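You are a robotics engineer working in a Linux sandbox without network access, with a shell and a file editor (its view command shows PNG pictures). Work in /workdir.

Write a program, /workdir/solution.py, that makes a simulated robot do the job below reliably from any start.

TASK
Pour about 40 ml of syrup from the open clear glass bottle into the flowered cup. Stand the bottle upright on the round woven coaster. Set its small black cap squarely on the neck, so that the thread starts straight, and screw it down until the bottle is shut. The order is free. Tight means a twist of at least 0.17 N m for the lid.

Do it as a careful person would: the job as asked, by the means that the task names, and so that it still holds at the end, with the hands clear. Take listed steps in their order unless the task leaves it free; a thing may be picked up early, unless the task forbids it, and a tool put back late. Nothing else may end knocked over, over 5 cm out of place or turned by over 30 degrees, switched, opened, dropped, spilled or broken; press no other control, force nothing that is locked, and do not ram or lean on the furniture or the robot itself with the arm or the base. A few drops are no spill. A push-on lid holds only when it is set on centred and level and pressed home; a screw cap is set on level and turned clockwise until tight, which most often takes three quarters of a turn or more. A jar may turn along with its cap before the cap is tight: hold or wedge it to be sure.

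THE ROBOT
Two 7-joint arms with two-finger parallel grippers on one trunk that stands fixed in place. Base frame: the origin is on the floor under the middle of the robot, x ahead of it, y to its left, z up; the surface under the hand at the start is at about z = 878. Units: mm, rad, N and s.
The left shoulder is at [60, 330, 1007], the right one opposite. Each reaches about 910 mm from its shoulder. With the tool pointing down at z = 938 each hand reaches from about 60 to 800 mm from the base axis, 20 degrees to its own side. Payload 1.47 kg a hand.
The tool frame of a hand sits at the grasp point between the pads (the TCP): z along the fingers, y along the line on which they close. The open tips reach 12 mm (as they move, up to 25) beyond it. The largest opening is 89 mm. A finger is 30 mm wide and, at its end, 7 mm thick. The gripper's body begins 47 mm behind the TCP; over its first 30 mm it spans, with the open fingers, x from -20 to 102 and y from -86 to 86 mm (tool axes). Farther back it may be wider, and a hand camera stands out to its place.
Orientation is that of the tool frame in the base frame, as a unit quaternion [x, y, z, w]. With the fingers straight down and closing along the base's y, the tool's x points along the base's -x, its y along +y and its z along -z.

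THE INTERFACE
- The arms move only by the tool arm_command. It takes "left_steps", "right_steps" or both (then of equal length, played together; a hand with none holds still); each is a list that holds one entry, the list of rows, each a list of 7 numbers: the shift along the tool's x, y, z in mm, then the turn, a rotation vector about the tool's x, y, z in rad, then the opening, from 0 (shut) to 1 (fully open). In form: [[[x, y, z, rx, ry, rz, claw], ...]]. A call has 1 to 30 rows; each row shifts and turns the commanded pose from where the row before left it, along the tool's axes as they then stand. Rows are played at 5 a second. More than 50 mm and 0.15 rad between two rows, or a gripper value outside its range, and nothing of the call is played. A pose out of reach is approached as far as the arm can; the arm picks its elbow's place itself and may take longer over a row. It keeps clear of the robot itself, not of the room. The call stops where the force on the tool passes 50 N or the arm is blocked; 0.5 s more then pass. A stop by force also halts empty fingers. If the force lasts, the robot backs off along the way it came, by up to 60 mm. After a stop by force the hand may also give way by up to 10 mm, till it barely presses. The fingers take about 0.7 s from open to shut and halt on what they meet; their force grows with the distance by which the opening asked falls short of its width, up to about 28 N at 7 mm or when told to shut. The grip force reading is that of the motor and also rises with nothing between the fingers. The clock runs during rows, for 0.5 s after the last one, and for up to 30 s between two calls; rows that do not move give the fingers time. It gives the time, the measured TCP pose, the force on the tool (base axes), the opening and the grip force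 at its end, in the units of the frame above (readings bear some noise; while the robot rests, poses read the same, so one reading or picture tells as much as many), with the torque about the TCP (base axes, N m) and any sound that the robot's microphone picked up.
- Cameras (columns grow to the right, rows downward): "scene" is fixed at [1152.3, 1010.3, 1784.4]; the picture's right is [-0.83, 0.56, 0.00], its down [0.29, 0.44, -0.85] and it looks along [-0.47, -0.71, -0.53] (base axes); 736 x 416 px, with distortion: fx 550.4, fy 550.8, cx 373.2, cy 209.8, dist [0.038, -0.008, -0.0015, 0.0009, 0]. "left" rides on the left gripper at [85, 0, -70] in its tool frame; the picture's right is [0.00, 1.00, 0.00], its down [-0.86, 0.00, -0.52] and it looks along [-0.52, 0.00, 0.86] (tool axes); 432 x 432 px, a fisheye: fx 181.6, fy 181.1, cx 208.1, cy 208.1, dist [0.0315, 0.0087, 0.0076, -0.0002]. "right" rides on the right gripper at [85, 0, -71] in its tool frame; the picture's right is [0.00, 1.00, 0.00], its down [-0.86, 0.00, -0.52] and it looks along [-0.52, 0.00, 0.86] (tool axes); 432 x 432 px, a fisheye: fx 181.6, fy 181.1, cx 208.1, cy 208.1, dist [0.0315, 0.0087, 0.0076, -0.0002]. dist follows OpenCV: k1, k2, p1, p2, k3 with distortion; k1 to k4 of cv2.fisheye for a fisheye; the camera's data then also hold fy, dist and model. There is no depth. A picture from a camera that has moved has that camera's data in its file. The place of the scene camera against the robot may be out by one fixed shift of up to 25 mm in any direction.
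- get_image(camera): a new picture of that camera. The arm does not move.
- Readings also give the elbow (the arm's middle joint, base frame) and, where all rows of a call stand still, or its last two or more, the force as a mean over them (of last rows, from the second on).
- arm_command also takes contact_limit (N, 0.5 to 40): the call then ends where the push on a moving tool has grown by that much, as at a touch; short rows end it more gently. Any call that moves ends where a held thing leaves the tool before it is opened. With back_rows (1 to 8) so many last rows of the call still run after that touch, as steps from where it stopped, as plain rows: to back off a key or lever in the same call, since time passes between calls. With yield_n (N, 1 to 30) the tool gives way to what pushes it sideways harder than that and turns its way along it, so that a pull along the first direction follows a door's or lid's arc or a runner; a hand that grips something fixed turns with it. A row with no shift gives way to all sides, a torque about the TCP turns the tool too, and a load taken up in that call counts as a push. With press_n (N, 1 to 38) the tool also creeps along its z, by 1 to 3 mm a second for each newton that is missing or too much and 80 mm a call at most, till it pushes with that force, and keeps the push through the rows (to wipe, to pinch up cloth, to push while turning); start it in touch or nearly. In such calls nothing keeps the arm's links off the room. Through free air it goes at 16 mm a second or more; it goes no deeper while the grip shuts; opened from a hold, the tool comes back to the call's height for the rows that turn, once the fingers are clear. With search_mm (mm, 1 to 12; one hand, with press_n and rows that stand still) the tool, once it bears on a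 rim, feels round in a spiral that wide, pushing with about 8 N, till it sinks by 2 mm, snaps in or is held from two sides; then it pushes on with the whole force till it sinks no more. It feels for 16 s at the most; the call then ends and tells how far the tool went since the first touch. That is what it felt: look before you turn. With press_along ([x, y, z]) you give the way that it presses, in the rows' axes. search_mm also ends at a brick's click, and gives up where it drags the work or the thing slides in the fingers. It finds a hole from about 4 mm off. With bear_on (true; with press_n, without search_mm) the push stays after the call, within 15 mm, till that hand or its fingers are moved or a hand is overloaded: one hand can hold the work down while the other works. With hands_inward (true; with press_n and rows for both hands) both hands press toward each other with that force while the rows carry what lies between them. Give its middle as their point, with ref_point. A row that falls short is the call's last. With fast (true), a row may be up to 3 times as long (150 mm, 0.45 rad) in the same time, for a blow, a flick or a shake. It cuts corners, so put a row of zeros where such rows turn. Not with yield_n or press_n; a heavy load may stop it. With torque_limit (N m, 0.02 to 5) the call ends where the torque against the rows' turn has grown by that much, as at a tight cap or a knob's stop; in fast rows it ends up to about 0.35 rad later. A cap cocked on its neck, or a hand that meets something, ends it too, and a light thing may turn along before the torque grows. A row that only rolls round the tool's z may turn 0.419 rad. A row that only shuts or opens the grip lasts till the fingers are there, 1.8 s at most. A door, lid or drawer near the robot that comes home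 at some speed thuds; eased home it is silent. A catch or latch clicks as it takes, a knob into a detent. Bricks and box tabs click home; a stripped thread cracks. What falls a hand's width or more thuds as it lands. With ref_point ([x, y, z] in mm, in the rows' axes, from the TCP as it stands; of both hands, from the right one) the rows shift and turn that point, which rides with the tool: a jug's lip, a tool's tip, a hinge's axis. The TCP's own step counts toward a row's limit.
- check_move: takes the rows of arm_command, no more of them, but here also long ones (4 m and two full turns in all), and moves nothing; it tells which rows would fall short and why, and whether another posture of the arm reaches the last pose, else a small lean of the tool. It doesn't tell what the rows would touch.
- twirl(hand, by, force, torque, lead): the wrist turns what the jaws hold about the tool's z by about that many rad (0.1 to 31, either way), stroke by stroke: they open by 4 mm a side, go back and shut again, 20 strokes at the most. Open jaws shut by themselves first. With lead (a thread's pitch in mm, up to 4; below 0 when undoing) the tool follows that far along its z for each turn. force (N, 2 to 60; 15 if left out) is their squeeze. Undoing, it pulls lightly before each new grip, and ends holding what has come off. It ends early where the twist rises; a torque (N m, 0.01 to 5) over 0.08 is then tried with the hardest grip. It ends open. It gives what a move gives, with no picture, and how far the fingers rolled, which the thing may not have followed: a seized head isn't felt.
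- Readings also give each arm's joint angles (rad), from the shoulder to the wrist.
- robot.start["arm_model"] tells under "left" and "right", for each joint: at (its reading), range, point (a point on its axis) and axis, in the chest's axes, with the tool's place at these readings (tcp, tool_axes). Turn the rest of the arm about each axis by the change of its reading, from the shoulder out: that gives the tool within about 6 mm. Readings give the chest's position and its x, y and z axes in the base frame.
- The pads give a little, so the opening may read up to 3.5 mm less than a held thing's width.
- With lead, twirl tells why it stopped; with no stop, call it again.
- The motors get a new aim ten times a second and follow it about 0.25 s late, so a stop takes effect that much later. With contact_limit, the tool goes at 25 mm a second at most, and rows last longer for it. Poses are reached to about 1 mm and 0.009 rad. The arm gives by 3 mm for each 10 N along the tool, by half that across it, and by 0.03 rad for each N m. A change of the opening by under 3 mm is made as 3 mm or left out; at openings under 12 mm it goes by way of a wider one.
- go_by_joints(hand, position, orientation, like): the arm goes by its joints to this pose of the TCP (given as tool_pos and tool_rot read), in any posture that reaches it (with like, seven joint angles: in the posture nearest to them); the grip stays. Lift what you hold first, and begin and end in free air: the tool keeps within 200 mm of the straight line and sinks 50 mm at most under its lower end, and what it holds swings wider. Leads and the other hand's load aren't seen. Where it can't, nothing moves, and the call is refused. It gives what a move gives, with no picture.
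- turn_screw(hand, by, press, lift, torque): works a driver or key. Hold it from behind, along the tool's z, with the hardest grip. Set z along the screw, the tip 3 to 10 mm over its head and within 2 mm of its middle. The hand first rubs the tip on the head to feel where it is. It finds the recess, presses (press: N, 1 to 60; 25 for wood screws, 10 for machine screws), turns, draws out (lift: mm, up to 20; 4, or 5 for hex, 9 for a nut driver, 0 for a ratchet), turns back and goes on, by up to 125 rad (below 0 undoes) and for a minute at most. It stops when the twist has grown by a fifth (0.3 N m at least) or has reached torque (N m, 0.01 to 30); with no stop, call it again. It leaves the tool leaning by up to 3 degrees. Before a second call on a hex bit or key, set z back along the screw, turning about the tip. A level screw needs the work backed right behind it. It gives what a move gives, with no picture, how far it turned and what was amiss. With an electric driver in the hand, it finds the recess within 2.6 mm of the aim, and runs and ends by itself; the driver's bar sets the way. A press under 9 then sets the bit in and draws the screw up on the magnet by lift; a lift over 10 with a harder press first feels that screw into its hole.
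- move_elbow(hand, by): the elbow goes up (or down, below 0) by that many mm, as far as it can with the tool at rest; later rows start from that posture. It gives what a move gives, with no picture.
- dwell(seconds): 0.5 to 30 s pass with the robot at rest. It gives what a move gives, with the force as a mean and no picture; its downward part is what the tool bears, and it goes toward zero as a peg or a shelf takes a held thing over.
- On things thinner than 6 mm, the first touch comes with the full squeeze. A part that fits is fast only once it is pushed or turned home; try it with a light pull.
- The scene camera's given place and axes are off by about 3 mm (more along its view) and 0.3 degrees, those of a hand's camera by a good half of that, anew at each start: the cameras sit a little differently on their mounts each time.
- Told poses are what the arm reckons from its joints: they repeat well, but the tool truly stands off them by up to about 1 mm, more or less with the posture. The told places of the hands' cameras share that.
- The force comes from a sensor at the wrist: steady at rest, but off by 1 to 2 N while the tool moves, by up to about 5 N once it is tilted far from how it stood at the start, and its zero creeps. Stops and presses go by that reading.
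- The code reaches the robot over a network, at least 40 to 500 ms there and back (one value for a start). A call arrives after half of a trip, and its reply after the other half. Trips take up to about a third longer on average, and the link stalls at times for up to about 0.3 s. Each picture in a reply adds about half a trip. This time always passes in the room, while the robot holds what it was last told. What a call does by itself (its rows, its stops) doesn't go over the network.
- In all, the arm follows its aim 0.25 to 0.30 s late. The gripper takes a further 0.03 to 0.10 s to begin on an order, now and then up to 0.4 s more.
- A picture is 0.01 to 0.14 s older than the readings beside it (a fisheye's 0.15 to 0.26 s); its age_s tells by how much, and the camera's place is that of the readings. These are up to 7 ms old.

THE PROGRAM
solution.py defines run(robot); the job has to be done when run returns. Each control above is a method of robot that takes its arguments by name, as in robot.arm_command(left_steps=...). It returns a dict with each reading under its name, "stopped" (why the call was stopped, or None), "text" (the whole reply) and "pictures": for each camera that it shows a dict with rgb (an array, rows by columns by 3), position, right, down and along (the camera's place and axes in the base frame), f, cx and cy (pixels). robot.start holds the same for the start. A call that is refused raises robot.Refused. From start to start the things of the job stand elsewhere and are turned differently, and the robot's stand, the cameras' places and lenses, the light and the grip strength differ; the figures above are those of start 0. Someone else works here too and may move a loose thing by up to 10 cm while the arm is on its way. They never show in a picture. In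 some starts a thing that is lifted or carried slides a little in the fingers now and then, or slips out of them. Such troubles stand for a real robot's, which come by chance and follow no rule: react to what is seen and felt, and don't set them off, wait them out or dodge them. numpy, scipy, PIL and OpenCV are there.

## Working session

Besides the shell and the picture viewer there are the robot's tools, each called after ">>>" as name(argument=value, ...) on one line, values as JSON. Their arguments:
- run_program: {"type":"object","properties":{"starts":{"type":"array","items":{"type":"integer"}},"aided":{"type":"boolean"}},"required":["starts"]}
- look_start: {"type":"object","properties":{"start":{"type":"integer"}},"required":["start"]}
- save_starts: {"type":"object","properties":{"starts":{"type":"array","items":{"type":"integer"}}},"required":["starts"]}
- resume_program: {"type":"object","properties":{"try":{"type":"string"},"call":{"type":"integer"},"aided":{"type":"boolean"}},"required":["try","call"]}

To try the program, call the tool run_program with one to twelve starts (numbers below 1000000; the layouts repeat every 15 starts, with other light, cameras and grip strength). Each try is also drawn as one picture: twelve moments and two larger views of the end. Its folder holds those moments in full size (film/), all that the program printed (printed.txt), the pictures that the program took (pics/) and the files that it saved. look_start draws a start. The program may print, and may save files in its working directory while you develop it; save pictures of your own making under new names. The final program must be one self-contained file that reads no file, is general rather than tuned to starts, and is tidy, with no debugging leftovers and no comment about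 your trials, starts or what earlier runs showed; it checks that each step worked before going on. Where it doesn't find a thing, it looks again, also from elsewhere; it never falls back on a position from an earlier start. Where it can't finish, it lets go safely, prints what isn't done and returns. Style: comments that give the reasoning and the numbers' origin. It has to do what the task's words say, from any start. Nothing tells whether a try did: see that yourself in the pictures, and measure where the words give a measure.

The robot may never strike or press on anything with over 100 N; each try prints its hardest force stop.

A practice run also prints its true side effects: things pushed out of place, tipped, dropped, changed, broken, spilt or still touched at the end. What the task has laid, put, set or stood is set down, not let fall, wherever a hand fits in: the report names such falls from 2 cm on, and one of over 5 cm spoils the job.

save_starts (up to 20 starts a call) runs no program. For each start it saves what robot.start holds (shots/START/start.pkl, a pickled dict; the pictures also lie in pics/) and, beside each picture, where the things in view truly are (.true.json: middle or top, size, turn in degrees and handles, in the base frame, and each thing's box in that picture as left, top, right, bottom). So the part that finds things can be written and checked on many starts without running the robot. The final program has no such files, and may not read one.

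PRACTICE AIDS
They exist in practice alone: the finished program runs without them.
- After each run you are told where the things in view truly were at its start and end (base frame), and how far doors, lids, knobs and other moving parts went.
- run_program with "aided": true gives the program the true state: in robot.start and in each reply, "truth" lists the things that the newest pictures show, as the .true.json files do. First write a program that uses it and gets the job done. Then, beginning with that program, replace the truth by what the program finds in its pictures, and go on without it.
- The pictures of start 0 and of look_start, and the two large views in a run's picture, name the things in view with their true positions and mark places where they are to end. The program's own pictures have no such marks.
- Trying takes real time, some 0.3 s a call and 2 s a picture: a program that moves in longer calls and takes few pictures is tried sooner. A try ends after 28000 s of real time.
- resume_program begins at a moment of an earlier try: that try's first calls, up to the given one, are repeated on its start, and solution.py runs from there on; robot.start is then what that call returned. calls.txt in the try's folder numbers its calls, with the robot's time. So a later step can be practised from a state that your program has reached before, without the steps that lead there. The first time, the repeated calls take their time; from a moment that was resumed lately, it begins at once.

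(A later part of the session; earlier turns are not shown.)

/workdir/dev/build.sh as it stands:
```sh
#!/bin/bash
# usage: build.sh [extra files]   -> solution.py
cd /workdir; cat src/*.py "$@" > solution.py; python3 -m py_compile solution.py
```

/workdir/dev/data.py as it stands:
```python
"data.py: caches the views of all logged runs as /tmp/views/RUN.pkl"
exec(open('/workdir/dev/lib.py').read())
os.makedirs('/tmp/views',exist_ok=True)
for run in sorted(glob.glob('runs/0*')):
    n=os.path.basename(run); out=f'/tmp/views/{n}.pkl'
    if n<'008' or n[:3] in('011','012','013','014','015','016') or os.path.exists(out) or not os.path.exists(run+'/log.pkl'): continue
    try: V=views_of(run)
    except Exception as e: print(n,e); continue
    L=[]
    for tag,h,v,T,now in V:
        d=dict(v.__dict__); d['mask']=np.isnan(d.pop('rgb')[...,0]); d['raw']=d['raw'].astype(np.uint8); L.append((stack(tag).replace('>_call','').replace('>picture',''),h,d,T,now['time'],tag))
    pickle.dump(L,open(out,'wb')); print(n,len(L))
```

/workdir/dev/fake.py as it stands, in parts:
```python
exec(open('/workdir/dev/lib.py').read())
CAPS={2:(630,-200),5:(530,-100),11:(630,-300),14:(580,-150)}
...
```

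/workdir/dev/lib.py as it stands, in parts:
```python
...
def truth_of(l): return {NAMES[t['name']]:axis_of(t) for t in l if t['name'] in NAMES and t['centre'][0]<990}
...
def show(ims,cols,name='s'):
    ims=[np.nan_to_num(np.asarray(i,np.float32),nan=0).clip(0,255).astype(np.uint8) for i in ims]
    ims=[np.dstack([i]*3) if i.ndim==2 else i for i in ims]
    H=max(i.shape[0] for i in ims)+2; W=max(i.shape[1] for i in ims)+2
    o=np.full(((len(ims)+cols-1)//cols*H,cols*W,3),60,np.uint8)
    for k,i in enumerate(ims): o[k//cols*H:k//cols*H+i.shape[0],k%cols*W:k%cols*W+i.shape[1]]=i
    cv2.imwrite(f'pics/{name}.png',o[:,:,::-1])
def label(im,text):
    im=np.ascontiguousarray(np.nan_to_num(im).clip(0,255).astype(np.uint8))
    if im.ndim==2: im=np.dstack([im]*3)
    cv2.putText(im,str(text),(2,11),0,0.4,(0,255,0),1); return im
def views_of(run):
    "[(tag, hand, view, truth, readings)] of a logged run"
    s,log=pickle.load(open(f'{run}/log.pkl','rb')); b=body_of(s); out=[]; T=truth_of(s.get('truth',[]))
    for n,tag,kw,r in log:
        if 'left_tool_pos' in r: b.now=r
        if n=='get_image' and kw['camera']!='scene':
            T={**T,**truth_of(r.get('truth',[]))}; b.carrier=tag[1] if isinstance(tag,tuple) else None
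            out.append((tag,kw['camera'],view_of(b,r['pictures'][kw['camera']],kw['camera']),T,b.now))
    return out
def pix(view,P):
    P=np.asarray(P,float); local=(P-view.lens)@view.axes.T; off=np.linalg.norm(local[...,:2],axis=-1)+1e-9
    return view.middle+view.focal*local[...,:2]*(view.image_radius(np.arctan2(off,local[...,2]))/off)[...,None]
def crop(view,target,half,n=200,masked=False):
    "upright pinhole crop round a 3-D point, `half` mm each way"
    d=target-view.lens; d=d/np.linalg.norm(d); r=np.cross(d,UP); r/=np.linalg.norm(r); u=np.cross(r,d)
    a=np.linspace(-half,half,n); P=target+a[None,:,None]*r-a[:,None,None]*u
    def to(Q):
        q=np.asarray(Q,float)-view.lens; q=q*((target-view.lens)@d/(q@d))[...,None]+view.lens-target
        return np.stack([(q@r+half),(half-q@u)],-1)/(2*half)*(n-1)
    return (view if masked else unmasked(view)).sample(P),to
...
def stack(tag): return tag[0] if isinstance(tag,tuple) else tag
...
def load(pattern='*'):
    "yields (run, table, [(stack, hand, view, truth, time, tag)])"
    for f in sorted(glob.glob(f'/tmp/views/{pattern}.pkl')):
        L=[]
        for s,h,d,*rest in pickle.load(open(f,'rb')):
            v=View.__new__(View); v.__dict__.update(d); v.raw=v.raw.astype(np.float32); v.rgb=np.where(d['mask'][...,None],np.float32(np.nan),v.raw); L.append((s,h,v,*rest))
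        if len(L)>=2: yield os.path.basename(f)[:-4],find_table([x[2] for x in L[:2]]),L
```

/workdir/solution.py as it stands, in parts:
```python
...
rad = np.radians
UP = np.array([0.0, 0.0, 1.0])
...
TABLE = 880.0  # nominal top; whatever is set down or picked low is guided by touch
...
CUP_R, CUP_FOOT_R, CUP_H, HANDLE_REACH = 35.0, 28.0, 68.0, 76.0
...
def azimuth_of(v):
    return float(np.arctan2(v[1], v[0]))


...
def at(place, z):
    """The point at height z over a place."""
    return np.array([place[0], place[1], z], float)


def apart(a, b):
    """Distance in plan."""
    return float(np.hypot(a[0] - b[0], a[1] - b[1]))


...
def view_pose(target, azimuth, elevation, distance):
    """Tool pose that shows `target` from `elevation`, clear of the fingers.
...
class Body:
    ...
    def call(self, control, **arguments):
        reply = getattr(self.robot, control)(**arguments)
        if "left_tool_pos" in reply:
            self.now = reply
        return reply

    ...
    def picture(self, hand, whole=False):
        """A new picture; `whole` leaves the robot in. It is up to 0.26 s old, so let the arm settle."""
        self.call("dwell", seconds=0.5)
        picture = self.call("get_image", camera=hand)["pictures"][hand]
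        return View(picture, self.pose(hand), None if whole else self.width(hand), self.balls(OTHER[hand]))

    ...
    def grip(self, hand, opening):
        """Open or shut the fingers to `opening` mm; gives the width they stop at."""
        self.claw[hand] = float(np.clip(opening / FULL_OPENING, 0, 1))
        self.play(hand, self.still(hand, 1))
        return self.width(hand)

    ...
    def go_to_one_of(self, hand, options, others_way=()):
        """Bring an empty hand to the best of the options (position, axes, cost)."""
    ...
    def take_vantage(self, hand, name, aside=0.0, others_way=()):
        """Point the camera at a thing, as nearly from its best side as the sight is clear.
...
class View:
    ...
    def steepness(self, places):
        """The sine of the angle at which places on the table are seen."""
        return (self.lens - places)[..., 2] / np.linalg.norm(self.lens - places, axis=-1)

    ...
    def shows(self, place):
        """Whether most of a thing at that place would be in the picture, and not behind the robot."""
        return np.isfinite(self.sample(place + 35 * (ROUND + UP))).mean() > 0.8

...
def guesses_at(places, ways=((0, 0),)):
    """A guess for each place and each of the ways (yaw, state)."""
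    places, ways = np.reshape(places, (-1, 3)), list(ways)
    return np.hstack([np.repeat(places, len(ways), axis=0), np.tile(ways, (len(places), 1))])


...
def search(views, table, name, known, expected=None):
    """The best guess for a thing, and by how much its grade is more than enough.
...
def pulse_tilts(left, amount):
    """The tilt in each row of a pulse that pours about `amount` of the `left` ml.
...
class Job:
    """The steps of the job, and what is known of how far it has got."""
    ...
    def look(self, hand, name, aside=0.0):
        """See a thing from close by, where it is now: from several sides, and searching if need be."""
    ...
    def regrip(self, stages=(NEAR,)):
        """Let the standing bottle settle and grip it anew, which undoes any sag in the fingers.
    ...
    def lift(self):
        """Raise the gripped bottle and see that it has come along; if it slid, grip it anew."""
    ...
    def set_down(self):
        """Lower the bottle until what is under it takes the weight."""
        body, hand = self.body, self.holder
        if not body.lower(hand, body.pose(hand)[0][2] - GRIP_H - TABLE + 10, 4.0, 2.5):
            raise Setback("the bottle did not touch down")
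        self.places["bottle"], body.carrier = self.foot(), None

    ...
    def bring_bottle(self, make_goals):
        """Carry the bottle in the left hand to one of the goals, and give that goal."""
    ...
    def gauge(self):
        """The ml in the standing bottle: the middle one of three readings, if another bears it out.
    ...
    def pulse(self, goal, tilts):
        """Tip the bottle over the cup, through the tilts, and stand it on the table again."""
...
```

>>> run_program(starts=[1002,1005,1007,1009,1011,1013])

```text
start 1002: the program ran to its end; ended at 496 s after 214 calls; force stops 0; side effects: none; picture: runs/031_start1002/film.png
truly, at the start (base frame, mm): syrup bottle middle [779.0, -60.0, 971.0], turned 80.0 degrees; floral cup middle [677.0, 31.0, 914.0], turned 0.0 degrees; woven coaster middle [412.0, -125.0, 883.0], turned -135.0 degrees; lid middle [580.0, -150.0, 891.0], turned -90.0 degrees
truly, at the end (base frame, mm): syrup bottle middle [411.0, -124.0, 977.0], turned 55.0 degrees; floral cup middle [677.0, 31.0, 914.0], turned 0.0 degrees; woven coaster middle [412.0, -125.0, 883.0], turned -135.0 degrees; lid middle [411.0, -124.0, 1061.0], turned -4.0 degrees
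truly, parts that move: salt mill top turns from 0 (shut) to 360 (open) degrees: 0 at the start, 0 to 0 on the way, 0 at the end; turntable turns from 0 (shut) to 360 (open) degrees: 0 at the start, 0 to 0 on the way, 0 at the end
0.0 ml poured, 104.2 ml left.
35.5 ml poured, 68.6 ml left.
38.3 ml poured, 65.9 ml left.
The cap is tight after 249 degrees.
Done.

start 1005: the program ran to its end; ended at 505 s after 212 calls; force stops 0; side effects: none; picture: runs/031_start1005/film.png
truly, at the start (base frame, mm): syrup bottle middle [902.0, 121.0, 971.0], turned -55.0 degrees; floral cup middle [458.0, 348.0, 914.0], turned 83.0 degrees; woven coaster middle [361.0, -11.0, 883.0], turned 139.0 degrees
truly, at the end (base frame, mm): syrup bottle middle [366.0, -8.0, 977.0], turned -85.0 degrees; floral cup middle [458.0, 348.0, 914.0], turned 83.0 degrees; woven coaster middle [361.0, -11.0, 883.0], turned 139.0 degrees; lid middle [366.0, -8.0, 1061.0], turned -10.0 degrees
truly, parts that move: salt mill top turns from 0 (shut) to 360 (open) degrees: 0 at the start, 0 to 0 on the way, 0 at the end; turntable turns from 0 (shut) to 360 (open) degrees: 0 at the start, 0 to 0 on the way, 0 at the end
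0.0 ml poured, 112.4 ml left.
34.7 ml poured, 77.8 ml left.
41.5 ml poured, 70.9 ml left.
The cap is tight after 230 degrees.
Done.

start 1007: the program ran to its end; ended at 408 s after 206 calls; force stops 0; side effects: none; picture: runs/031_start1007/film.png
truly, at the start (base frame, mm): syrup bottle middle [856.0, -224.0, 971.0], turned -128.0 degrees; floral cup middle [665.0, 177.0, 914.0], turned 126.0 degrees; woven coaster middle [467.0, -85.0, 883.0], turned 22.0 degrees
truly, at the end (base frame, mm): syrup bottle middle [465.0, -92.0, 977.0], turned 102.0 degrees; floral cup middle [665.0, 177.0, 914.0], turned 126.0 degrees; woven coaster middle [467.0, -85.0, 883.0], turned 22.0 degrees; lid middle [465.0, -92.0, 1061.0], turned 2.0 degrees
truly, parts that move: salt mill top turns from 0 (shut) to 360 (open) degrees: 0 at the start, 0 to 0 on the way, 0 at the end; turntable turns from 0 (shut) to 360 (open) degrees: 0 at the start, 0 to 0 on the way, 0 at the end
0.0 ml poured, 116.5 ml left.
36.1 ml poured, 80.4 ml left.
38.6 ml poured, 77.9 ml left.
The cap is tight after 256 degrees.
Done.

start 1009: the program ran to its end; ended at 499 s after 236 calls; force stops 0; side effects: none; picture: runs/031_start1009/film.png
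truly, at the start (base frame, mm): syrup bottle middle [832.0, 92.0, 971.0], turned -126.0 degrees; floral cup middle [575.0, 110.0, 914.0], turned 125.0 degrees; woven coaster middle [374.0, 65.0, 883.0], turned -99.0 degrees; lid middle [530.0, 0.0, 891.0], turned -90.0 degrees
truly, at the end (base frame, mm): syrup bottle middle [374.0, 67.0, 977.0], turned -82.0 degrees; floral cup middle [575.0, 110.0, 914.0], turned 125.0 degrees; woven coaster middle [374.0, 65.0, 883.0], turned -99.0 degrees; lid middle [374.0, 67.0, 1061.0], turned -15.0 degrees
truly, parts that move: salt mill top turns from 0 (shut) to 360 (open) degrees: 0 at the start, 0 to 0 on the way, 0 at the end; turntable turns from 0 (shut) to 360 (open) degrees: 0 at the start, 0 to 0 on the way, 0 at the end
The bottle slid 18 mm in the fingers.
0.0 ml poured, 98.3 ml left.
31.9 ml poured, 66.4 ml left.
39.1 ml poured, 59.2 ml left.
The cap is tight after 242 degrees.
The bottle slid 26 mm in the fingers.
Done.

start 1011: the program ran to its end; ended at 376 s after 176 calls; force stops 0; side effects: none; picture: runs/031_start1011/film.png
truly, at the start (base frame, mm): syrup bottle middle [494.0, -184.0, 971.0], turned -52.0 degrees; floral cup middle [697.0, 186.0, 914.0], turned 41.0 degrees; woven coaster middle [515.0, 24.0, 883.0], turned 5.0 degrees
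truly, at the end (base frame, mm): syrup bottle middle [521.0, 20.0, 977.0], turned -41.0 degrees; floral cup middle [697.0, 186.0, 914.0], turned 41.0 degrees; woven coaster middle [515.0, 24.0, 883.0], turned 5.0 degrees; lid middle [521.0, 20.0, 1061.0], turned 46.0 degrees
truly, parts that move: salt mill top turns from 0 (shut) to 360 (open) degrees: 0 at the start, 0 to 0 on the way, 0 at the end; turntable turns from 0 (shut) to 360 (open) degrees: 0 at the start, 0 to 0 on the way, 0 at the end
0.0 ml poured, 77.2 ml left.
29.4 ml poured, 47.8 ml left.
37.8 ml poured, 39.4 ml left.
The cap is tight after 244 degrees.
Done.

start 1013: the program ran to its end; ended at 458 s after 233 calls; force stops 0; side effects: none; picture: runs/031_start1013/film.png
truly, at the start (base frame, mm): syrup bottle middle [771.0, -39.0, 971.0], turned -71.0 degrees; floral cup middle [678.0, 75.0, 914.0], turned 99.0 degrees; woven coaster middle [347.0, -55.0, 883.0], turned 137.0 degrees; lid middle [530.0, -100.0, 891.0], turned -90.0 degrees
truly, at the end (base frame, mm): syrup bottle middle [351.0, -58.0, 977.0], turned -92.0 degrees; floral cup middle [678.0, 75.0, 914.0], turned 99.0 degrees; woven coaster middle [347.0, -55.0, 883.0], turned 137.0 degrees; lid middle [351.0, -58.0, 1061.0], turned -7.0 degrees
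truly, parts that move: salt mill top turns from 0 (shut) to 360 (open) degrees: 0 at the start, 0 to 0 on the way, 0 at the end; turntable turns from 0 (shut) to 360 (open) degrees: 0 at the start, 0 to 0 on the way, 0 at the end
0.0 ml poured, 92.2 ml left.
32.9 ml poured, 59.4 ml left.
38.7 ml poured, 53.5 ml left.
The cap is tight after 238 degrees.
Done.
```

View /workdir/runs/031_start1009/film.png

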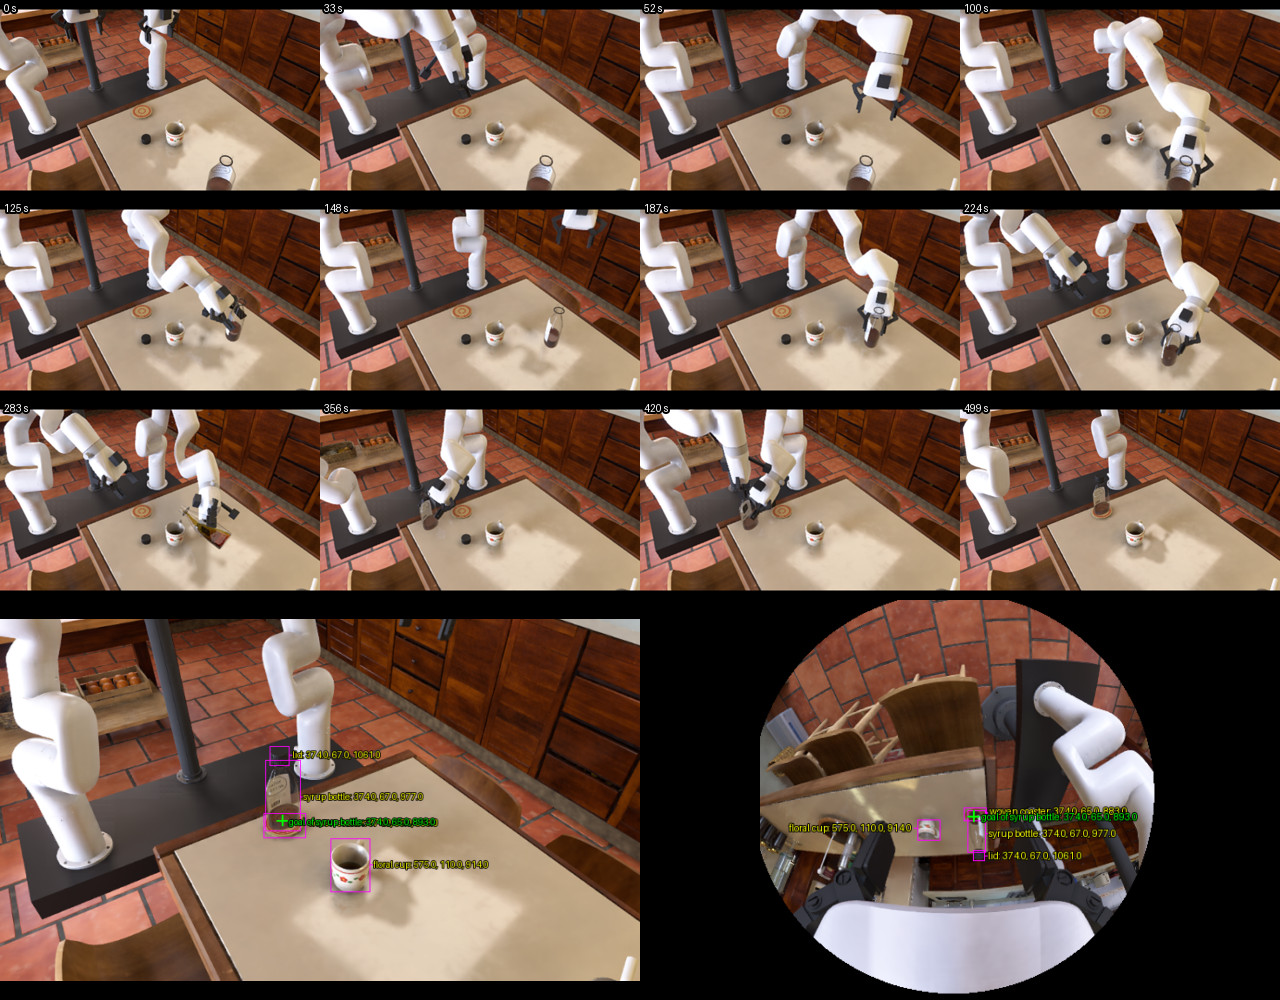

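```bash
cd /workdir; cat > dev/g6.py <<'EOF'
exec(open('/workdir/dev/lib.py').read())
for run in sorted(glob.glob('runs/030_start3[1459]')):
    s,log=pickle.load(open(f'{run}/log.pkl','rb')); print(run)
    k=[i for i,l in enumerate(log) if l[0]=='twirl']
    print('  ',log[k[0]][3]['text'][:420].replace('\n',' | '))
    for i in list(range(k[0]-5,k[-1]+4)):
        T=truth_of(log[i][3].get('truth',[]))
        if 'cap' in T: print('    ',i,log[i][0],{a:b for a,b in T['cap'].items() if a not in('name','box','size')},T.get('bottle',{}).get('centre'),T.get('bottle',{}).get('yaw'),log[i][3]['right_tool_pos'])
EOF
python3 dev/g6.py | cut -c1-460; ls runs/031_start1009/pics | head -8; sed -n 1,5p runs/031_start1009/calls.txt | cut -c1-200
```

```text
runs/030_start31
   time: 289.4 | left_tool_pos: [440.6, -91.3, 955.5] | left_tool_rot: [0.277, 0.821, -0.16, 0.473] | left_contact_force: [0.8, 1.7, -0.6] | left_mean force: [0.66, 1.22, -0.25] | left_wrist_torque: [-0.09, -0.12, -0.09] | left_grip_width: 52.3 | left_finger_force: 28.1 | left_joint angles: [-0.38, 0.143, 1.211, 2.251, -2.344, 0.309, -0.803] | left_elbow: [134.0, 306.9, 1294.1] | right_tool_pos: [446.1, -97.2, 1068.9] | right_tool_rot: [0.98
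     145 arm_command {'centre': [439.0, -98.0, 1074.0], 'yaw': -45.0, 'tilt': 0, 'foot_top_z': [1063.0, 1085.0]} [446.0, -96.0, 972.0] -36.0 [439.7, -101.1, 1087.3]
     146 arm_command {'centre': [447.0, -96.0, 1079.0], 'yaw': -45.0, 'tilt': 0, 'foot_top_z': [1068.0, 1090.0]} [446.0, -96.0, 972.0] -36.0 [447.0, -98.8, 1092.0]
     147 arm_command {'centre': [446.0, -96.0, 1059.0], 'yaw': -45.0, 'tilt': 0, 'foot_top_z': [1047.0, 1070.0]} [446.0, -96.0, 972.0] -36.0 [447.0, -99.1, 1072.0]
     148 arm_command {'centre': [446.0, -96.0, 1059.0], 'yaw': -45.0, 'tilt': 0, 'foot_top_z': [1047.0, 1070.0]} [446.0, -96.0, 972.0] -36.0 [447.0, -99.1, 1072.0]
     149 arm_command {'centre': [446.0, -96.0, 1059.0], 'yaw': -45.0, 'tilt': 0, 'foot_top_z': [1047.0, 1070.0]} [446.0, -96.0, 972.0] -36.0 [446.8, -99.0, 1071.0]
     150 twirl {'centre': [446.0, -96.0, 1056.0], 'yaw': 47.0, 'tilt': 0, 'foot_top_z': [1045.0, 1067.0]} [446.0, -96.0, 972.0] -38.0 [446.1, -97.2, 1068.9]
     151 arm_command {'centre': [446.0, -96.0, 1056.0], 'yaw': 47.0, 'tilt': 0, 'foot_top_z': [1045.0, 1067.0]} [446.0, -96.0, 972.0] -38.0 [446.1, -97.2, 1068.9]
     152 arm_command {'centre': [446.0, -96.0, 1056.0], 'yaw': 47.0, 'tilt': 0, 'foot_top_z': [1045.0, 1067.0]} [446.0, -96.0, 972.0] -38.0 [446.6, -97.4, 1118.8]
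     153 arm_command {'centre': [446.0, -96.0, 1056.0], 'yaw': 47.0, 'tilt': 0, 'foot_top_z': [1045.0, 1067.0]} [446.0, -96.0, 972.0] -38.0 [446.4, -97.3, 1119.0]
runs/030_start34
   time: 405.1 | left_tool_pos: [409.5, -55.6, 954.9] | left_tool_rot: [0.482, 0.72, -0.278, 0.415] | left_contact_force: [0.1, 0.7, -0.8] | left_mean force: [-0.07, 0.29, -0.65] | left_wrist_torque: [-0.17, -0.08, -0.03] | left_grip_width: 51.7 | left_finger_force: 28.3 | left_joint angles: [-0.169, -0.176, 0.939, 2.45, 2.079, 0.499, 0.918] | left_elbow: [46.9, 285.0, 1301.0] | right_tool_pos: [415.0, -66.4, 1069.2] | right_tool_rot: [1.0, 
     196 arm_command {'centre': [420.0, -75.0, 1075.0], 'yaw': -93.0, 'tilt': 2, 'foot_top_z': [1063.0, 1087.0]} [416.0, -66.0, 972.0] -56.0 [420.1, -74.7, 1087.5]
     197 arm_command {'centre': [414.0, -67.0, 1080.0], 'yaw': -93.0, 'tilt': 2, 'foot_top_z': [1068.0, 1092.0]} [416.0, -66.0, 972.0] -56.0 [414.5, -66.4, 1092.6]
     198 arm_command {'centre': [415.0, -66.0, 1059.0], 'yaw': -93.0, 'tilt': 0, 'foot_top_z': [1047.0, 1070.0]} [415.0, -66.0, 972.0] -56.0 [415.0, -66.2, 1071.2]
     199 arm_command {'centre': [415.0, -66.0, 1059.0], 'yaw': -93.0, 'tilt': 0, 'foot_top_z': [1047.0, 1070.0]} [416.0, -66.0, 972.0] -56.0 [415.0, -66.3, 1071.1]
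     200 arm_command {'centre': [415.0, -66.0, 1059.0], 'yaw': -93.0, 'tilt': 0, 'foot_top_z': [1047.0, 1070.0]} [416.0, -66.0, 972.0] -56.0 [414.6, -65.1, 1071.3]
     201 twirl {'centre': [416.0, -66.0, 1056.0], 'yaw': 2.0, 'tilt': 0, 'foot_top_z': [1045.0, 1067.0]} [416.0, -66.0, 972.0] -57.0 [415.0, -66.4, 1069.2]
     202 arm_command {'centre': [416.0, -66.0, 1056.0], 'yaw': 2.0, 'tilt': 0, 'foot_top_z': [1045.0, 1067.0]} [416.0, -66.0, 972.0] -57.0 [415.0, -66.4, 1069.2]
     203 arm_command {'centre': [416.0, -66.0, 1056.0], 'yaw': 2.0, 'tilt': 0, 'foot_top_z': [1045.0, 1067.0]} [416.0, -66.0, 972.0] -57.0 [414.8, -66.7, 1118.7]
     204 arm_command {'centre': [416.0, -66.0, 1056.0], 'yaw': 2.0, 'tilt': 0, 'foot_top_z': [1045.0, 1067.0]} [416.0, -66.0, 972.0] -57.0 [414.7, -66.6, 1118.9]
runs/030_start35
   time: 370.4 | left_tool_pos: [413.1, -54.8, 954.3] | left_tool_rot: [0.743, 0.449, -0.425, 0.258] | left_contact_force: [0.2, 0.0, 0.4] | left_mean force: [0.16, -0.02, 0.38] | left_wrist_torque: [0.08, 0.1, -0.09] | left_grip_width: 52.1 | left_finger_force: 27.2 | left_joint angles: [0.424, 0.232, 0.031, 2.04, 1.129, 1.253, 0.932] | left_elbow: [167.1, 280.0, 1280.0] | right_tool_pos: [413.2, -57.4, 1069.1] | right_tool_rot: [0.954, 0.2
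     180 arm_command {'centre': [405.0, -61.0, 1074.0], 'yaw': -89.0, 'tilt': 0, 'foot_top_z': [1063.0, 1085.0]} [413.0, -57.0, 972.0] 60.0 [410.0, -68.6, 1090.6]
     181 arm_command {'centre': [412.0, -57.0, 1079.0], 'yaw': -89.0, 'tilt': 0, 'foot_top_z': [1068.0, 1090.0]} [413.0, -57.0, 971.0] 60.0 [416.7, -65.3, 1095.8]
     182 arm_command {'centre': [412.0, -57.0, 1059.0], 'yaw': -89.0, 'tilt': 0, 'foot_top_z': [1047.0, 1070.0]} [412.0, -57.0, 972.0] 60.0 [416.9, -64.9, 1075.0]
     183 arm_command {'centre': [412.0, -57.0, 1059.0], 'yaw': -89.0, 'tilt': 0, 'foot_top_z': [1047.0, 1070.0]} [412.0, -57.0, 972.0] 60.0 [416.9, -64.9, 1075.0]
     184 arm_command {'centre': [412.0, -57.0, 1059.0], 'yaw': -89.0, 'tilt': 0, 'foot_top_z': [1048.0, 1070.0]} [412.0, -57.0, 972.0] 60.0 [415.9, -60.3, 1071.6]
     185 twirl {'centre': [413.0, -57.0, 1056.0], 'yaw': 5.0, 'tilt': 0, 'foot_top_z': [1045.0, 1067.0]} [413.0, -57.0, 972.0] 59.0 [413.2, -57.4, 1069.1]
     186 arm_command {'centre': [413.0, -57.0, 1056.0], 'yaw': 5.0, 'tilt': 0, 'foot_top_z': [1045.0, 1067.0]} [413.0, -57.0, 972.0] 59.0 [413.2, -57.4, 1069.1]
     187 arm_command {'centre': [413.0, -57.0, 1056.0], 'yaw': 5.0, 'tilt': 0, 'foot_top_z': [1045.0, 1067.0]} [413.0, -57.0, 972.0] 59.0 [413.0, -58.0, 1118.4]
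     188 arm_command {'centre': [413.0, -57.0, 1056.0], 'yaw': 5.0, 'tilt': 0, 'foot_top_z': [1045.0, 1067.0]} [413.0, -57.0, 972.0] 59.0 [412.9, -57.8, 1119.5]
runs/030_start39
   time: 356.1 | left_tool_pos: [408.9, -162.7, 954.8] | left_tool_rot: [0.523, 0.691, -0.303, 0.398] | left_contact_force: [-0.2, 0.1, 0.6] | left_mean force: [-0.48, 0.24, 0.65] | left_wrist_torque: [0.12, -0.03, 0.05] | left_grip_width: 51.7 | left_finger_force: 26.7 | left_joint angles: [0.075, 0.262, 0.918, 2.094, 2.096, 0.194, 0.695] | left_elbow: [163.0, 280.0, 1282.2] | right_tool_pos: [411.0, -170.3, 1069.5] | right_tool_rot: [1.0, 
     178 arm_command {'centre': [415.0, -178.0, 1074.0], 'yaw': -92.0, 'tilt': 0, 'foot_top_z': [1063.0, 1085.0]} [411.0, -170.0, 972.0] -81.0 [415.9, -178.9, 1088.8]
     179 arm_command {'centre': [410.0, -170.0, 1079.0], 'yaw': -92.0, 'tilt': 0, 'foot_top_z': [1068.0, 1090.0]} [411.0, -171.0, 972.0] -81.0 [410.7, -170.5, 1093.7]
     180 arm_command {'centre': [410.0, -171.0, 1059.0], 'yaw': -92.0, 'tilt': 0, 'foot_top_z': [1047.0, 1070.0]} [411.0, -171.0, 972.0] -81.0 [411.4, -171.2, 1073.1]
     181 arm_command {'centre': [411.0, -171.0, 1058.0], 'yaw': -92.0, 'tilt': 0, 'foot_top_z': [1047.0, 1070.0]} [411.0, -171.0, 971.0] -81.0 [411.3, -171.2, 1073.0]
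     182 arm_command {'centre': [411.0, -171.0, 1059.0], 'yaw': -92.0, 'tilt': 0, 'foot_top_z': [1047.0, 1070.0]} [411.0, -171.0, 972.0] -81.0 [410.1, -169.1, 1071.1]
     183 twirl {'centre': [411.0, -170.0, 1056.0], 'yaw': 1.0, 'tilt': 0, 'foot_top_z': [1045.0, 1067.0]} [411.0, -170.0, 972.0] -85.0 [411.0, -170.3, 1069.5]
     184 arm_command {'centre': [411.0, -170.0, 1056.0], 'yaw': 1.0, 'tilt': 0, 'foot_top_z': [1045.0, 1067.0]} [411.0, -170.0, 972.0] -85.0 [411.0, -170.3, 1069.6]
     185 arm_command {'centre': [411.0, -170.0, 1056.0], 'yaw': 1.0, 'tilt': 0, 'foot_top_z': [1045.0, 1067.0]} [411.0, -170.0, 972.0] -85.0 [410.9, -170.2, 1119.2]
     186 arm_command {'centre': [411.0, -170.0, 1056.0], 'yaw': 1.0, 'tilt': 0, 'foot_top_z': [1045.0, 1067.0]} [411.0, -170.0, 972.0] -85.0 [410.9, -170.3, 1119.7]
000_left.json
000_left.png
000_right.json
000_right.png
000_scene.json
000_scene.png
006_left.json
006_left.png
1 6.5 s go_by_joints
2 7.0 s check_move
3 8.0 s arm_command
4 9.4 s dwell
5 9.8 s get_image
```

```bash
cd /workdir; cat > dev/g7.py <<'EOF'
exec(open('/workdir/dev/lib.py').read())
import re
X=[]
for run in sorted(glob.glob('runs/02[015]_*')+glob.glob('runs/030_*')):
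    if not os.path.exists(run+'/log.pkl'): continue
    s,log=pickle.load(open(f'{run}/log.pkl','rb'))
    lv=[float(x) for x in re.findall(r'([\d.]+) ml left',open(run+'/printed.txt').read())]
    F=[(stack(tag),r['left_mean force'][2],r['left_tool_pos'],r['time']) for n,tag,kw,r in log if n=='dwell' and 'left_mean force' in r and ('pulse>lift' in stack(tag) or 'gauge' in stack(tag))]
    # weight = force while lifted less the force of the empty hand at the gauge just before
    W=[]
    for k,f in enumerate(F):
        if 'pulse>lift' in f[0] and k>=3 and all('gauge' in g[0] for g in F[k-3:k]): W.append((-f[1],-np.mean([g[1] for g in F[k-3:k]])))
    tw=[r['stopped'] for n,tag,kw,r in log if n=='twirl']
    if len(W)>=2 and len(lv)>=2:
        print(run[5:],lv,np.round(W,2).tolist()); X.append((lv[0]-lv[1],W[0][0]-W[1][0],(W[0][0]-W[0][1])-(W[1][0]-W[1][1])))
X=np.array(X); print(tw)
for j in (1,2): d=X[:,j]/9.81*1000/X[:,0]; print('g per ml read',d.mean().round(2),'+-',(d.std()/len(d)**.5).round(2),len(d))
EOF
python3 dev/g7.py
```

```text
025_start37 [107.4, 70.8, 68.4] [[2.76, -0.18], [2.26, -0.23]]
025_start38 [85.5, 52.8, 47.0] [[1.76, -0.84], [1.07, -0.78]]
030_start31 [103.2, 73.2, 64.5] [[3.48, 0.4], [2.88, 0.65]]
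030_start32 [85.5, 51.1, 46.4] [[2.08, -0.35], [1.52, -0.54]]
030_start34 [100.2, 66.3, 61.0] [[-2.27, 0.6], [3.01, 0.54]]
030_start35 [104.0, 68.6, 62.8] [[2.38, -0.45], [1.96, -0.46]]
030_start39 [106.6, 70.2, 67.9] [[2.56, -0.26], [1.98, -0.11]]
030_start40 [108.4, 73.9, 69.7] [[3.09, 0.08], [2.4, -0.03]]
030_start41 [86.9, 52.4, 46.9] [[2.68, 0.01], [2.06, -0.13]]
030_start43 [84.7, 51.4, 46.6] [[2.36, -0.25], [-2.02, -0.14]]
030_start44 [96.1, 63.7, 54.7] [[2.86, 0.11], [2.57, -0.0]]
030_start48 [89.5, 56.1, 51.7] [[2.37, -0.19], [-2.87, -0.25]]
['the twist at the wrist rose to the torque asked for']
g per ml read 2.37 +- 2.12 12
g per ml read 2.34 +- 2.14 12
```

```bash
cd /workdir; cat dev/flow.py | head -40; cat dev/resume.py; grep -l -i "weigh\|dens" dev/*.py runs/*/printed.txt 2>/dev/null | head; python3 - <<'EOF'
import json,glob
t=json.load(open(glob.glob('/workdir/shots/6/pics/*scene*.true.json')[0]))
for x in (t if isinstance(t,list) else t['things']):
    if any(k in x['name'] for k in('syrup','cup','lid')): print(x)
EOF
```

```text
import numpy as np,glob
from scipy.optimize import least_squares
D=[]
for f in sorted(glob.glob('/workdir/runs/020*/printed.txt')):
    for l in open(f):
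        if l.startswith('DIP'): a=list(map(float,l.split()[1:])); D.append((a[0],a[1],int(a[3]),a[4],int(f.split('start')[1][:2]),a[6]))
D=np.array(D)
def sim(V,tilts,p):
    k,a,b,c,n=p; t=np.interp(np.arange(0,len(tilts)*.2+.6,.02),np.arange(len(tilts))*.2,tilts); x=y=t[0]; V0=V
    for u in t:
        x+=(u-x)*.02/.09; y+=(x-y)*.02/.09
        e=y-(a-(V-80)/b+c*((V-80)/40)**2); V-=.02*k*max(e,0)**n
    return V0-V
def tl(tilt,rows): return [*np.arange(tilt,75,-2.5)[::-1],*[tilt]*rows,*np.arange(tilt-5,75,-5),75]
if __name__=='__main__':
    f=lambda p: np.array([(sim(d[0],tl(d[1],int(d[2])),p)-d[3])/(1+.12*d[3]) for d in D])
    r=least_squares(f,[5,95.5,11.5,0,1]); print(r.x,np.std(r.fun))
    for d in D: print(d,round(sim(d[0],tl(d[1],int(d[2])),r.x),1))
    k,a,b,c,n=r.x; line=lambda V:a-(V-80)/b+c*((V-80)/40)**2
    print([(V,round(line(V),1)) for V in (30,40,55,70,85,100,115,130)])
    for ex in (3,4,5):
      for V in (110,70):
        print(ex,V,[round(sim(V,tl(line(V)+ex,n_),r.x),1) for n_ in range(0,13)],'err',[round(sim(V,tl(line(V)+ex+.5,n_),r.x)/sim(V,tl(line(V)+ex,n_),r.x),2) for n_ in (0,3,10)])
"resume.py RUN CALL script.py [extras]: solution.py that goes on from a call of a logged run; script defines go(job)"
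exec(open('/workdir/dev/lib.py').read())
run_,call,script=sys.argv[1:4]
s,log=pickle.load(open(f'{run_}/log.pkl','rb')); tag=log[int(call)][1]
table=find_table([v[2] for v in views_of(run_)[:2]])
src=''.join(open(f).read() for f in sorted(glob.glob('src/*.py')))
src+=f'''
def run(robot):
    robot.start={{**robot.start,'arm_model':{s['arm_model']!r}}}
    job=Job(robot); job.table=Table(*{[float(x) for x in table]!r}); job.places.update({{k:np.array(v) for k,v in { {k:v.tolist() for k,v in tag[2].items()}!r}.items()}})
    b=job.body; b.carrier={tag[1]!r}
    for h in HANDS:
        shut=b.now[h+'_finger_force']>10; b.claw[h]=0.0 if shut else min(b.width(h)/88,1.0)
        if shut and b.width(h)>42: job.holder=h
    go(job)
'''
for f in ['dev/logger.py',*sys.argv[4:],script]: src+=open(f).read()
open('solution.py','w').write(src); print(tag[0],tag[1:],table)
dev/base.py
dev/e3.py
dev/g7.py
{'name': 'syrup bottle', 'centre': [494.0, -184.0, 971.0], 'size': [75.0, 52.0, 183.0], 'yaw': -52.0, 'tilt': 0, 'foot_top_z': [880.0, 1063.0], 'box': [279, 185, 316, 244]}
{'name': 'floral cup', 'centre': [697.0, 186.0, 914.0], 'size': [109.0, 70.0, 68.0], 'yaw': 41.0, 'tilt': 0, 'foot_top_z': [880.0, 948.0], 'handles': [[733.0, 217.0, 919.0]], 'box': [393, 334, 433, 399]}
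{'name': 'lid', 'centre': [580.0, -200.0, 891.0], 'size': [36.0, 36.0, 22.0], 'yaw': -90.0, 'tilt': 0, 'foot_top_z': [880.0, 902.0], 'box': [268, 250, 285, 267]}
```

```bash
cd /workdir; cat > dev/x4.py <<'EOF'

def _pour(self):
    body=self.body
    self.look("right", "cup")
    goal = self.bring_bottle(self.pouring_goals)
    self.set_down()
    body.take_vantage("right", "cup", others_way=goal.then)
    for k in range(4):
        left=self.gauge(); W=[]
        for _ in range(3):
            body.grip('left',89); body.call('dwell',seconds=1); a=body.call('dwell',seconds=8)['left_mean force'][2]
            body.grip('left',0); self.lift(); body.call('dwell',seconds=1); b=body.call('dwell',seconds=8)['left_mean force'][2]
            self.set_down(); W.append((a,b))
        body.grip('left',89); body.call('dwell',seconds=1); a=body.call('dwell',seconds=8)['left_mean force'][2]; body.grip('left',0)
        z=[w[0] for w in W]+[a]
        print('WEIGH',round(left,1),[round((z[i]+z[i+1])/2-W[i][1],3) for i in range(3)],z)
        self.regrip()
        if k==3: break
        self.pulse(goal, pulse_tilts(left, 21))
        for az,el in ((0,75),(0,55)):
            cup=self.places['cup']; a=azimuth_of(cup-body.arms['right'].shoulder)
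            body.go_to_one_of('right',[(*view_pose(cup+CUP_H*UP,a+rad(m),rad(el),d),abs(m)/30+d/100) for m in (0,25,-25,50,-50) for d in (190,230,280)])
            cupshot(body)
        body.take_vantage("right", "cup", others_way=goal.then)
def cupshot(body): body.picture('right')
Job.pour=_pour; Job.cap=lambda s:None; Job.stand_on_coaster=lambda s:None
EOF
cp solution.py /tmp/final_031.py; dev/build.sh dev/logger.py dev/x4.py
```

```text
(no output)
```

>>> run_program(starts=[61,73], aided=true)

```text
start 61: the program ran to its end; ended at 1700 s after 655 calls; force stops 0; side effects: none; picture: runs/032_start61/film.png
truly, at the start (base frame, mm): syrup bottle middle [497.0, -187.0, 971.0], turned -42.0 degrees; floral cup middle [685.0, -103.0, 914.0], turned 57.0 degrees; woven coaster middle [415.0, 110.0, 883.0], turned -76.0 degrees; lid middle [580.0, -200.0, 891.0], turned -90.0 degrees
truly, at the end (base frame, mm): syrup bottle middle [678.0, 28.0, 971.0], turned 2.0 degrees; floral cup middle [685.0, -103.0, 914.0], turned 57.0 degrees; woven coaster middle [415.0, 110.0, 883.0], turned -76.0 degrees
truly, parts that move: salt mill top turns from 0 (shut) to 360 (open) degrees: 0 at the start, 0 to 0 on the way, 0 at the end
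WEIGH 110.0 [2.865, 2.805, 2.94] [-1.41, -1.82, -1.69, -1.35]
NoWay: no clear way for the arm.
WEIGH 86.6 [2.465, 2.7, 2.365] [-1.9, -1.57, -1.49, -1.62]
NoWay: no clear way for the arm.
WEIGH 66.5 [2.575, 2.6, 2.39] [-1.49, -1.38, -1.52, -1.48]
NoWay: no clear way for the arm.
WEIGH 47.8 [1.84, 1.85, 1.96] [-1.49, -1.69, -1.33, -1.43]
NoWay: no clear way for the arm.
WEIGH 33.1 [1.73, 1.9, 1.935] [-1.53, -1.51, -1.37, -1.46]
NoWay: no clear way for the arm.
WEIGH 23.3 [1.83, 1.675, 1.72] [-1.24, -1.38, -1.19, -1.43]
NoWay: no clear way for the arm.
WEIGH 21.1 [1.665, 1.695, 1.785] [-1.2, -1.01, -1.16, -0.95]
NoWay: no clear way for the arm.
WEIGH 18.3 [1.52, 1.425, 1.565] [-1.06, -1.34, -1.05, -1.02]
NoWay: no clear way for the arm.
Not done: pour the syrup, screw the cap on, stand the bottle on the coaster.
calls 655 time 1699.9

start 73: the program ran to its end; ended at 593 s after 308 calls; force stops 0; side effects: none; picture: runs/032_start73/film.png
truly, at the start (base frame, mm): syrup bottle middle [681.0, -244.0, 971.0], turned 3.0 degrees; floral cup middle [575.0, 231.0, 914.0], turned -121.0 degrees; woven coaster middle [411.0, -164.0, 883.0], turned 100.0 degrees; lid middle [580.0, -150.0, 891.0], turned -90.0 degrees
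truly, at the end (base frame, mm): syrup bottle middle [681.0, 129.0, 971.0], turned 50.0 degrees; floral cup middle [575.0, 231.0, 914.0], turned -121.0 degrees; woven coaster middle [411.0, -164.0, 883.0], turned 100.0 degrees
truly, parts that move: salt mill top turns from 0 (shut) to 360 (open) degrees: 0 at the start, 0 to 0 on the way, 0 at the end
WEIGH 127.2 [3.015, 3.015, 3.095] [-0.08, 0.01, 0.12, -0.01]
NoWay: no clear way for the arm.
Setback: cannot find the cup.
Setback: cannot find the cup.
Setback: cannot find the cup.
Setback: cannot find the cup.
Setback: cannot find the cup.
Setback: cannot find the cup.
Setback: cannot find the cup.
Not done: pour the syrup, screw the cap on, stand the bottle on the coaster.
calls 308 time 592.8
```

```bash
cd /workdir; cp /tmp/final_031.py solution.py; python3 dev/data.py; cat > dev/g8.py <<'EOF'
exec(open('/workdir/dev/lib.py').read())
ims=[]
for name,table,L in load(sys.argv[1]):
    for s,h,v,T,t,tag in L:
        if h=='right' and 'cup' in tag[2] and len(ims)<18:
            P=at(T['cup']['centre'],TABLE)
            g,sp=search([v],table,'cup',tag[2],guesses_at(tag[2]['cup']))
            print(name,t,s[-40:],(g[:2]-P[:2]).round(1),round(sp,2),round(v.steepness(P),2),round(np.linalg.norm(v.lens-P)),v.shows(P),(tag[2]['cup']-P).round())
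            im,to=crop(v,P+34*UP,90,200,True); ims.append(label(im,f'{t} {sp:.2f} {apart(g,P):.0f}'))
show(ims,6)
EOF
python3 dev/g8.py 032_start73
```

```text
032_start61 94
032_start73 59
032_start73 35.5 _pour>look>observe [-0.  -4.5] 0.34 0.72 373 True [-1. -8.  0.]
032_start73 44.3 >take_bottle>inspect_bottle>look>observe [-1.  -7.5] 0.07 0.31 746 False [-0. -4.  0.]
032_start73 51.0 >take_bottle>inspect_bottle>look>observe [-1.5 -9. ] 0.31 0.37 639 True [-0. -4.  0.]
032_start73 253.2 _pour>pulse>observe [-126.5   32. ] -0.36 0.54 581 False [-0. -4.  0.]
032_start73 275.7 _pour>look>observe [111.2  53.8] -0.35 0.82 472 True [-0. -4.  0.]
032_start73 280.7 _pour>look>observe [113.2  53.5] -0.38 0.82 471 True [-0. -4.  0.]
032_start73 285.6 _pour>look>observe [109.2  53.8] -0.37 0.82 471 True [-0. -4.  0.]
032_start73 292.3 _pour>look>survey [-0.  -4.5] -0.4 0.62 644 False [-0. -4.  0.]
032_start73 302.7 _pour>look>survey [-0.  -4.5] -0.4 0.64 666 False [-0. -4.  0.]
032_start73 307.4 _pour>look>survey [-0.  -4.5] -0.4 0.73 541 False [-0. -4.  0.]
032_start73 315.3 _pour>look>observe [107.   52.5] -0.37 0.82 472 True [-0. -4.  0.]
032_start73 320.4 _pour>look>observe [ -2.3 -10.5] -0.37 0.82 472 True [-0. -4.  0.]
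032_start73 325.4 _pour>look>observe [74.2 70.3] -0.36 0.82 472 True [-0. -4.  0.]
032_start73 336.4 _pour>look>survey [-0.  -4.5] -0.4 0.62 644 False [-0. -4.  0.]
032_start73 347.0 _pour>look>survey [-0.  -4.5] -0.4 0.64 665 False [-0. -4.  0.]
032_start73 351.9 _pour>look>survey [-0.  -4.5] -0.4 0.73 542 False [-0. -4.  0.]
032_start73 359.9 _pour>look>observe [107.7  52.8] -0.38 0.82 471 True [-0. -4.  0.]
032_start73 364.8 _pour>look>observe [106.   53.5] -0.36 0.82 472 True [-0. -4.  0.]
```

View /workdir/pics/s.png

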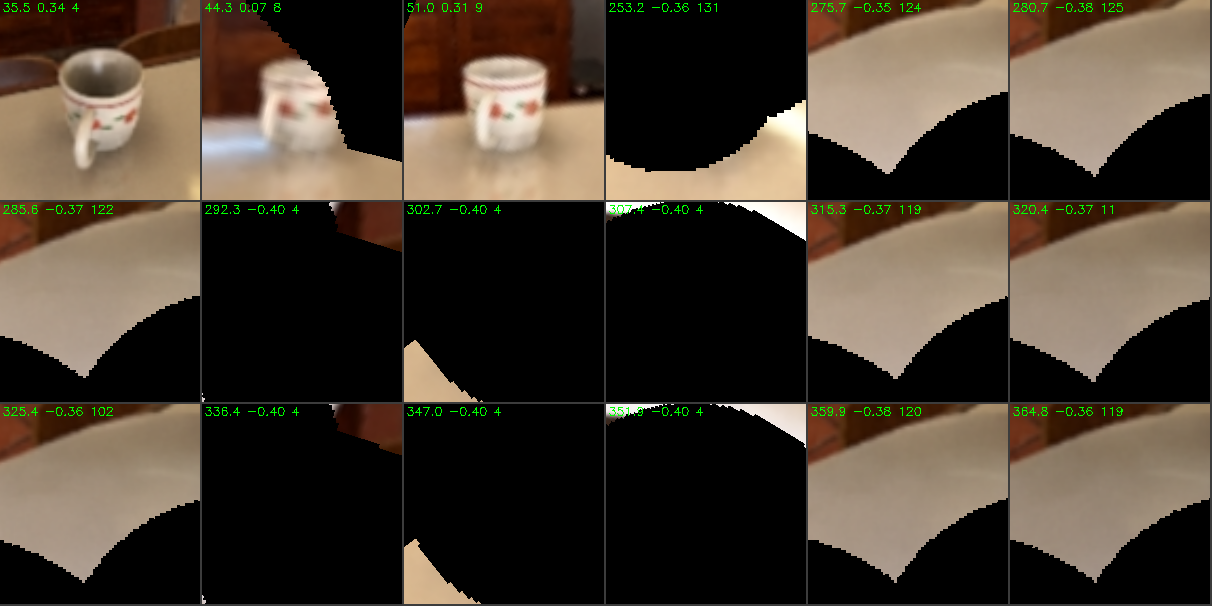

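```bash
cd /workdir; cat > dev/g9.py <<'EOF'
exec(open('/workdir/dev/lib.py').read())
ims=[]
for name,table,L in load('032_start73'):
    for s,h,v,T,t,tag in L:
        if h=='right' and t in(253.2,275.7,307.4):
            P=at(T['cup']['centre'],TABLE); x,y=pix(v,P+34*UP)
            a=label(v.raw,t); cv2.circle(a,(int(x),int(y)),6,(0,255,0)); ims.append(a)
            a=label(v.rgb,t); cv2.circle(a,(int(x),int(y)),6,(0,255,0)); ims.append(a); print(v.lens,v.tool_pose[0])
show(ims[::2]+ims[1::2],3)
EOF
python3 dev/g9.py
```

```text
[ 257.3 -114.5 1194.1] [ 331.4  -33.3 1195.3]
[ 405.4   44.8 1266.8] [ 473.8  119.7 1224.5]
[ 414.9  -77.6 1277. ] [ 519.5  -59.1 1249.7]
```

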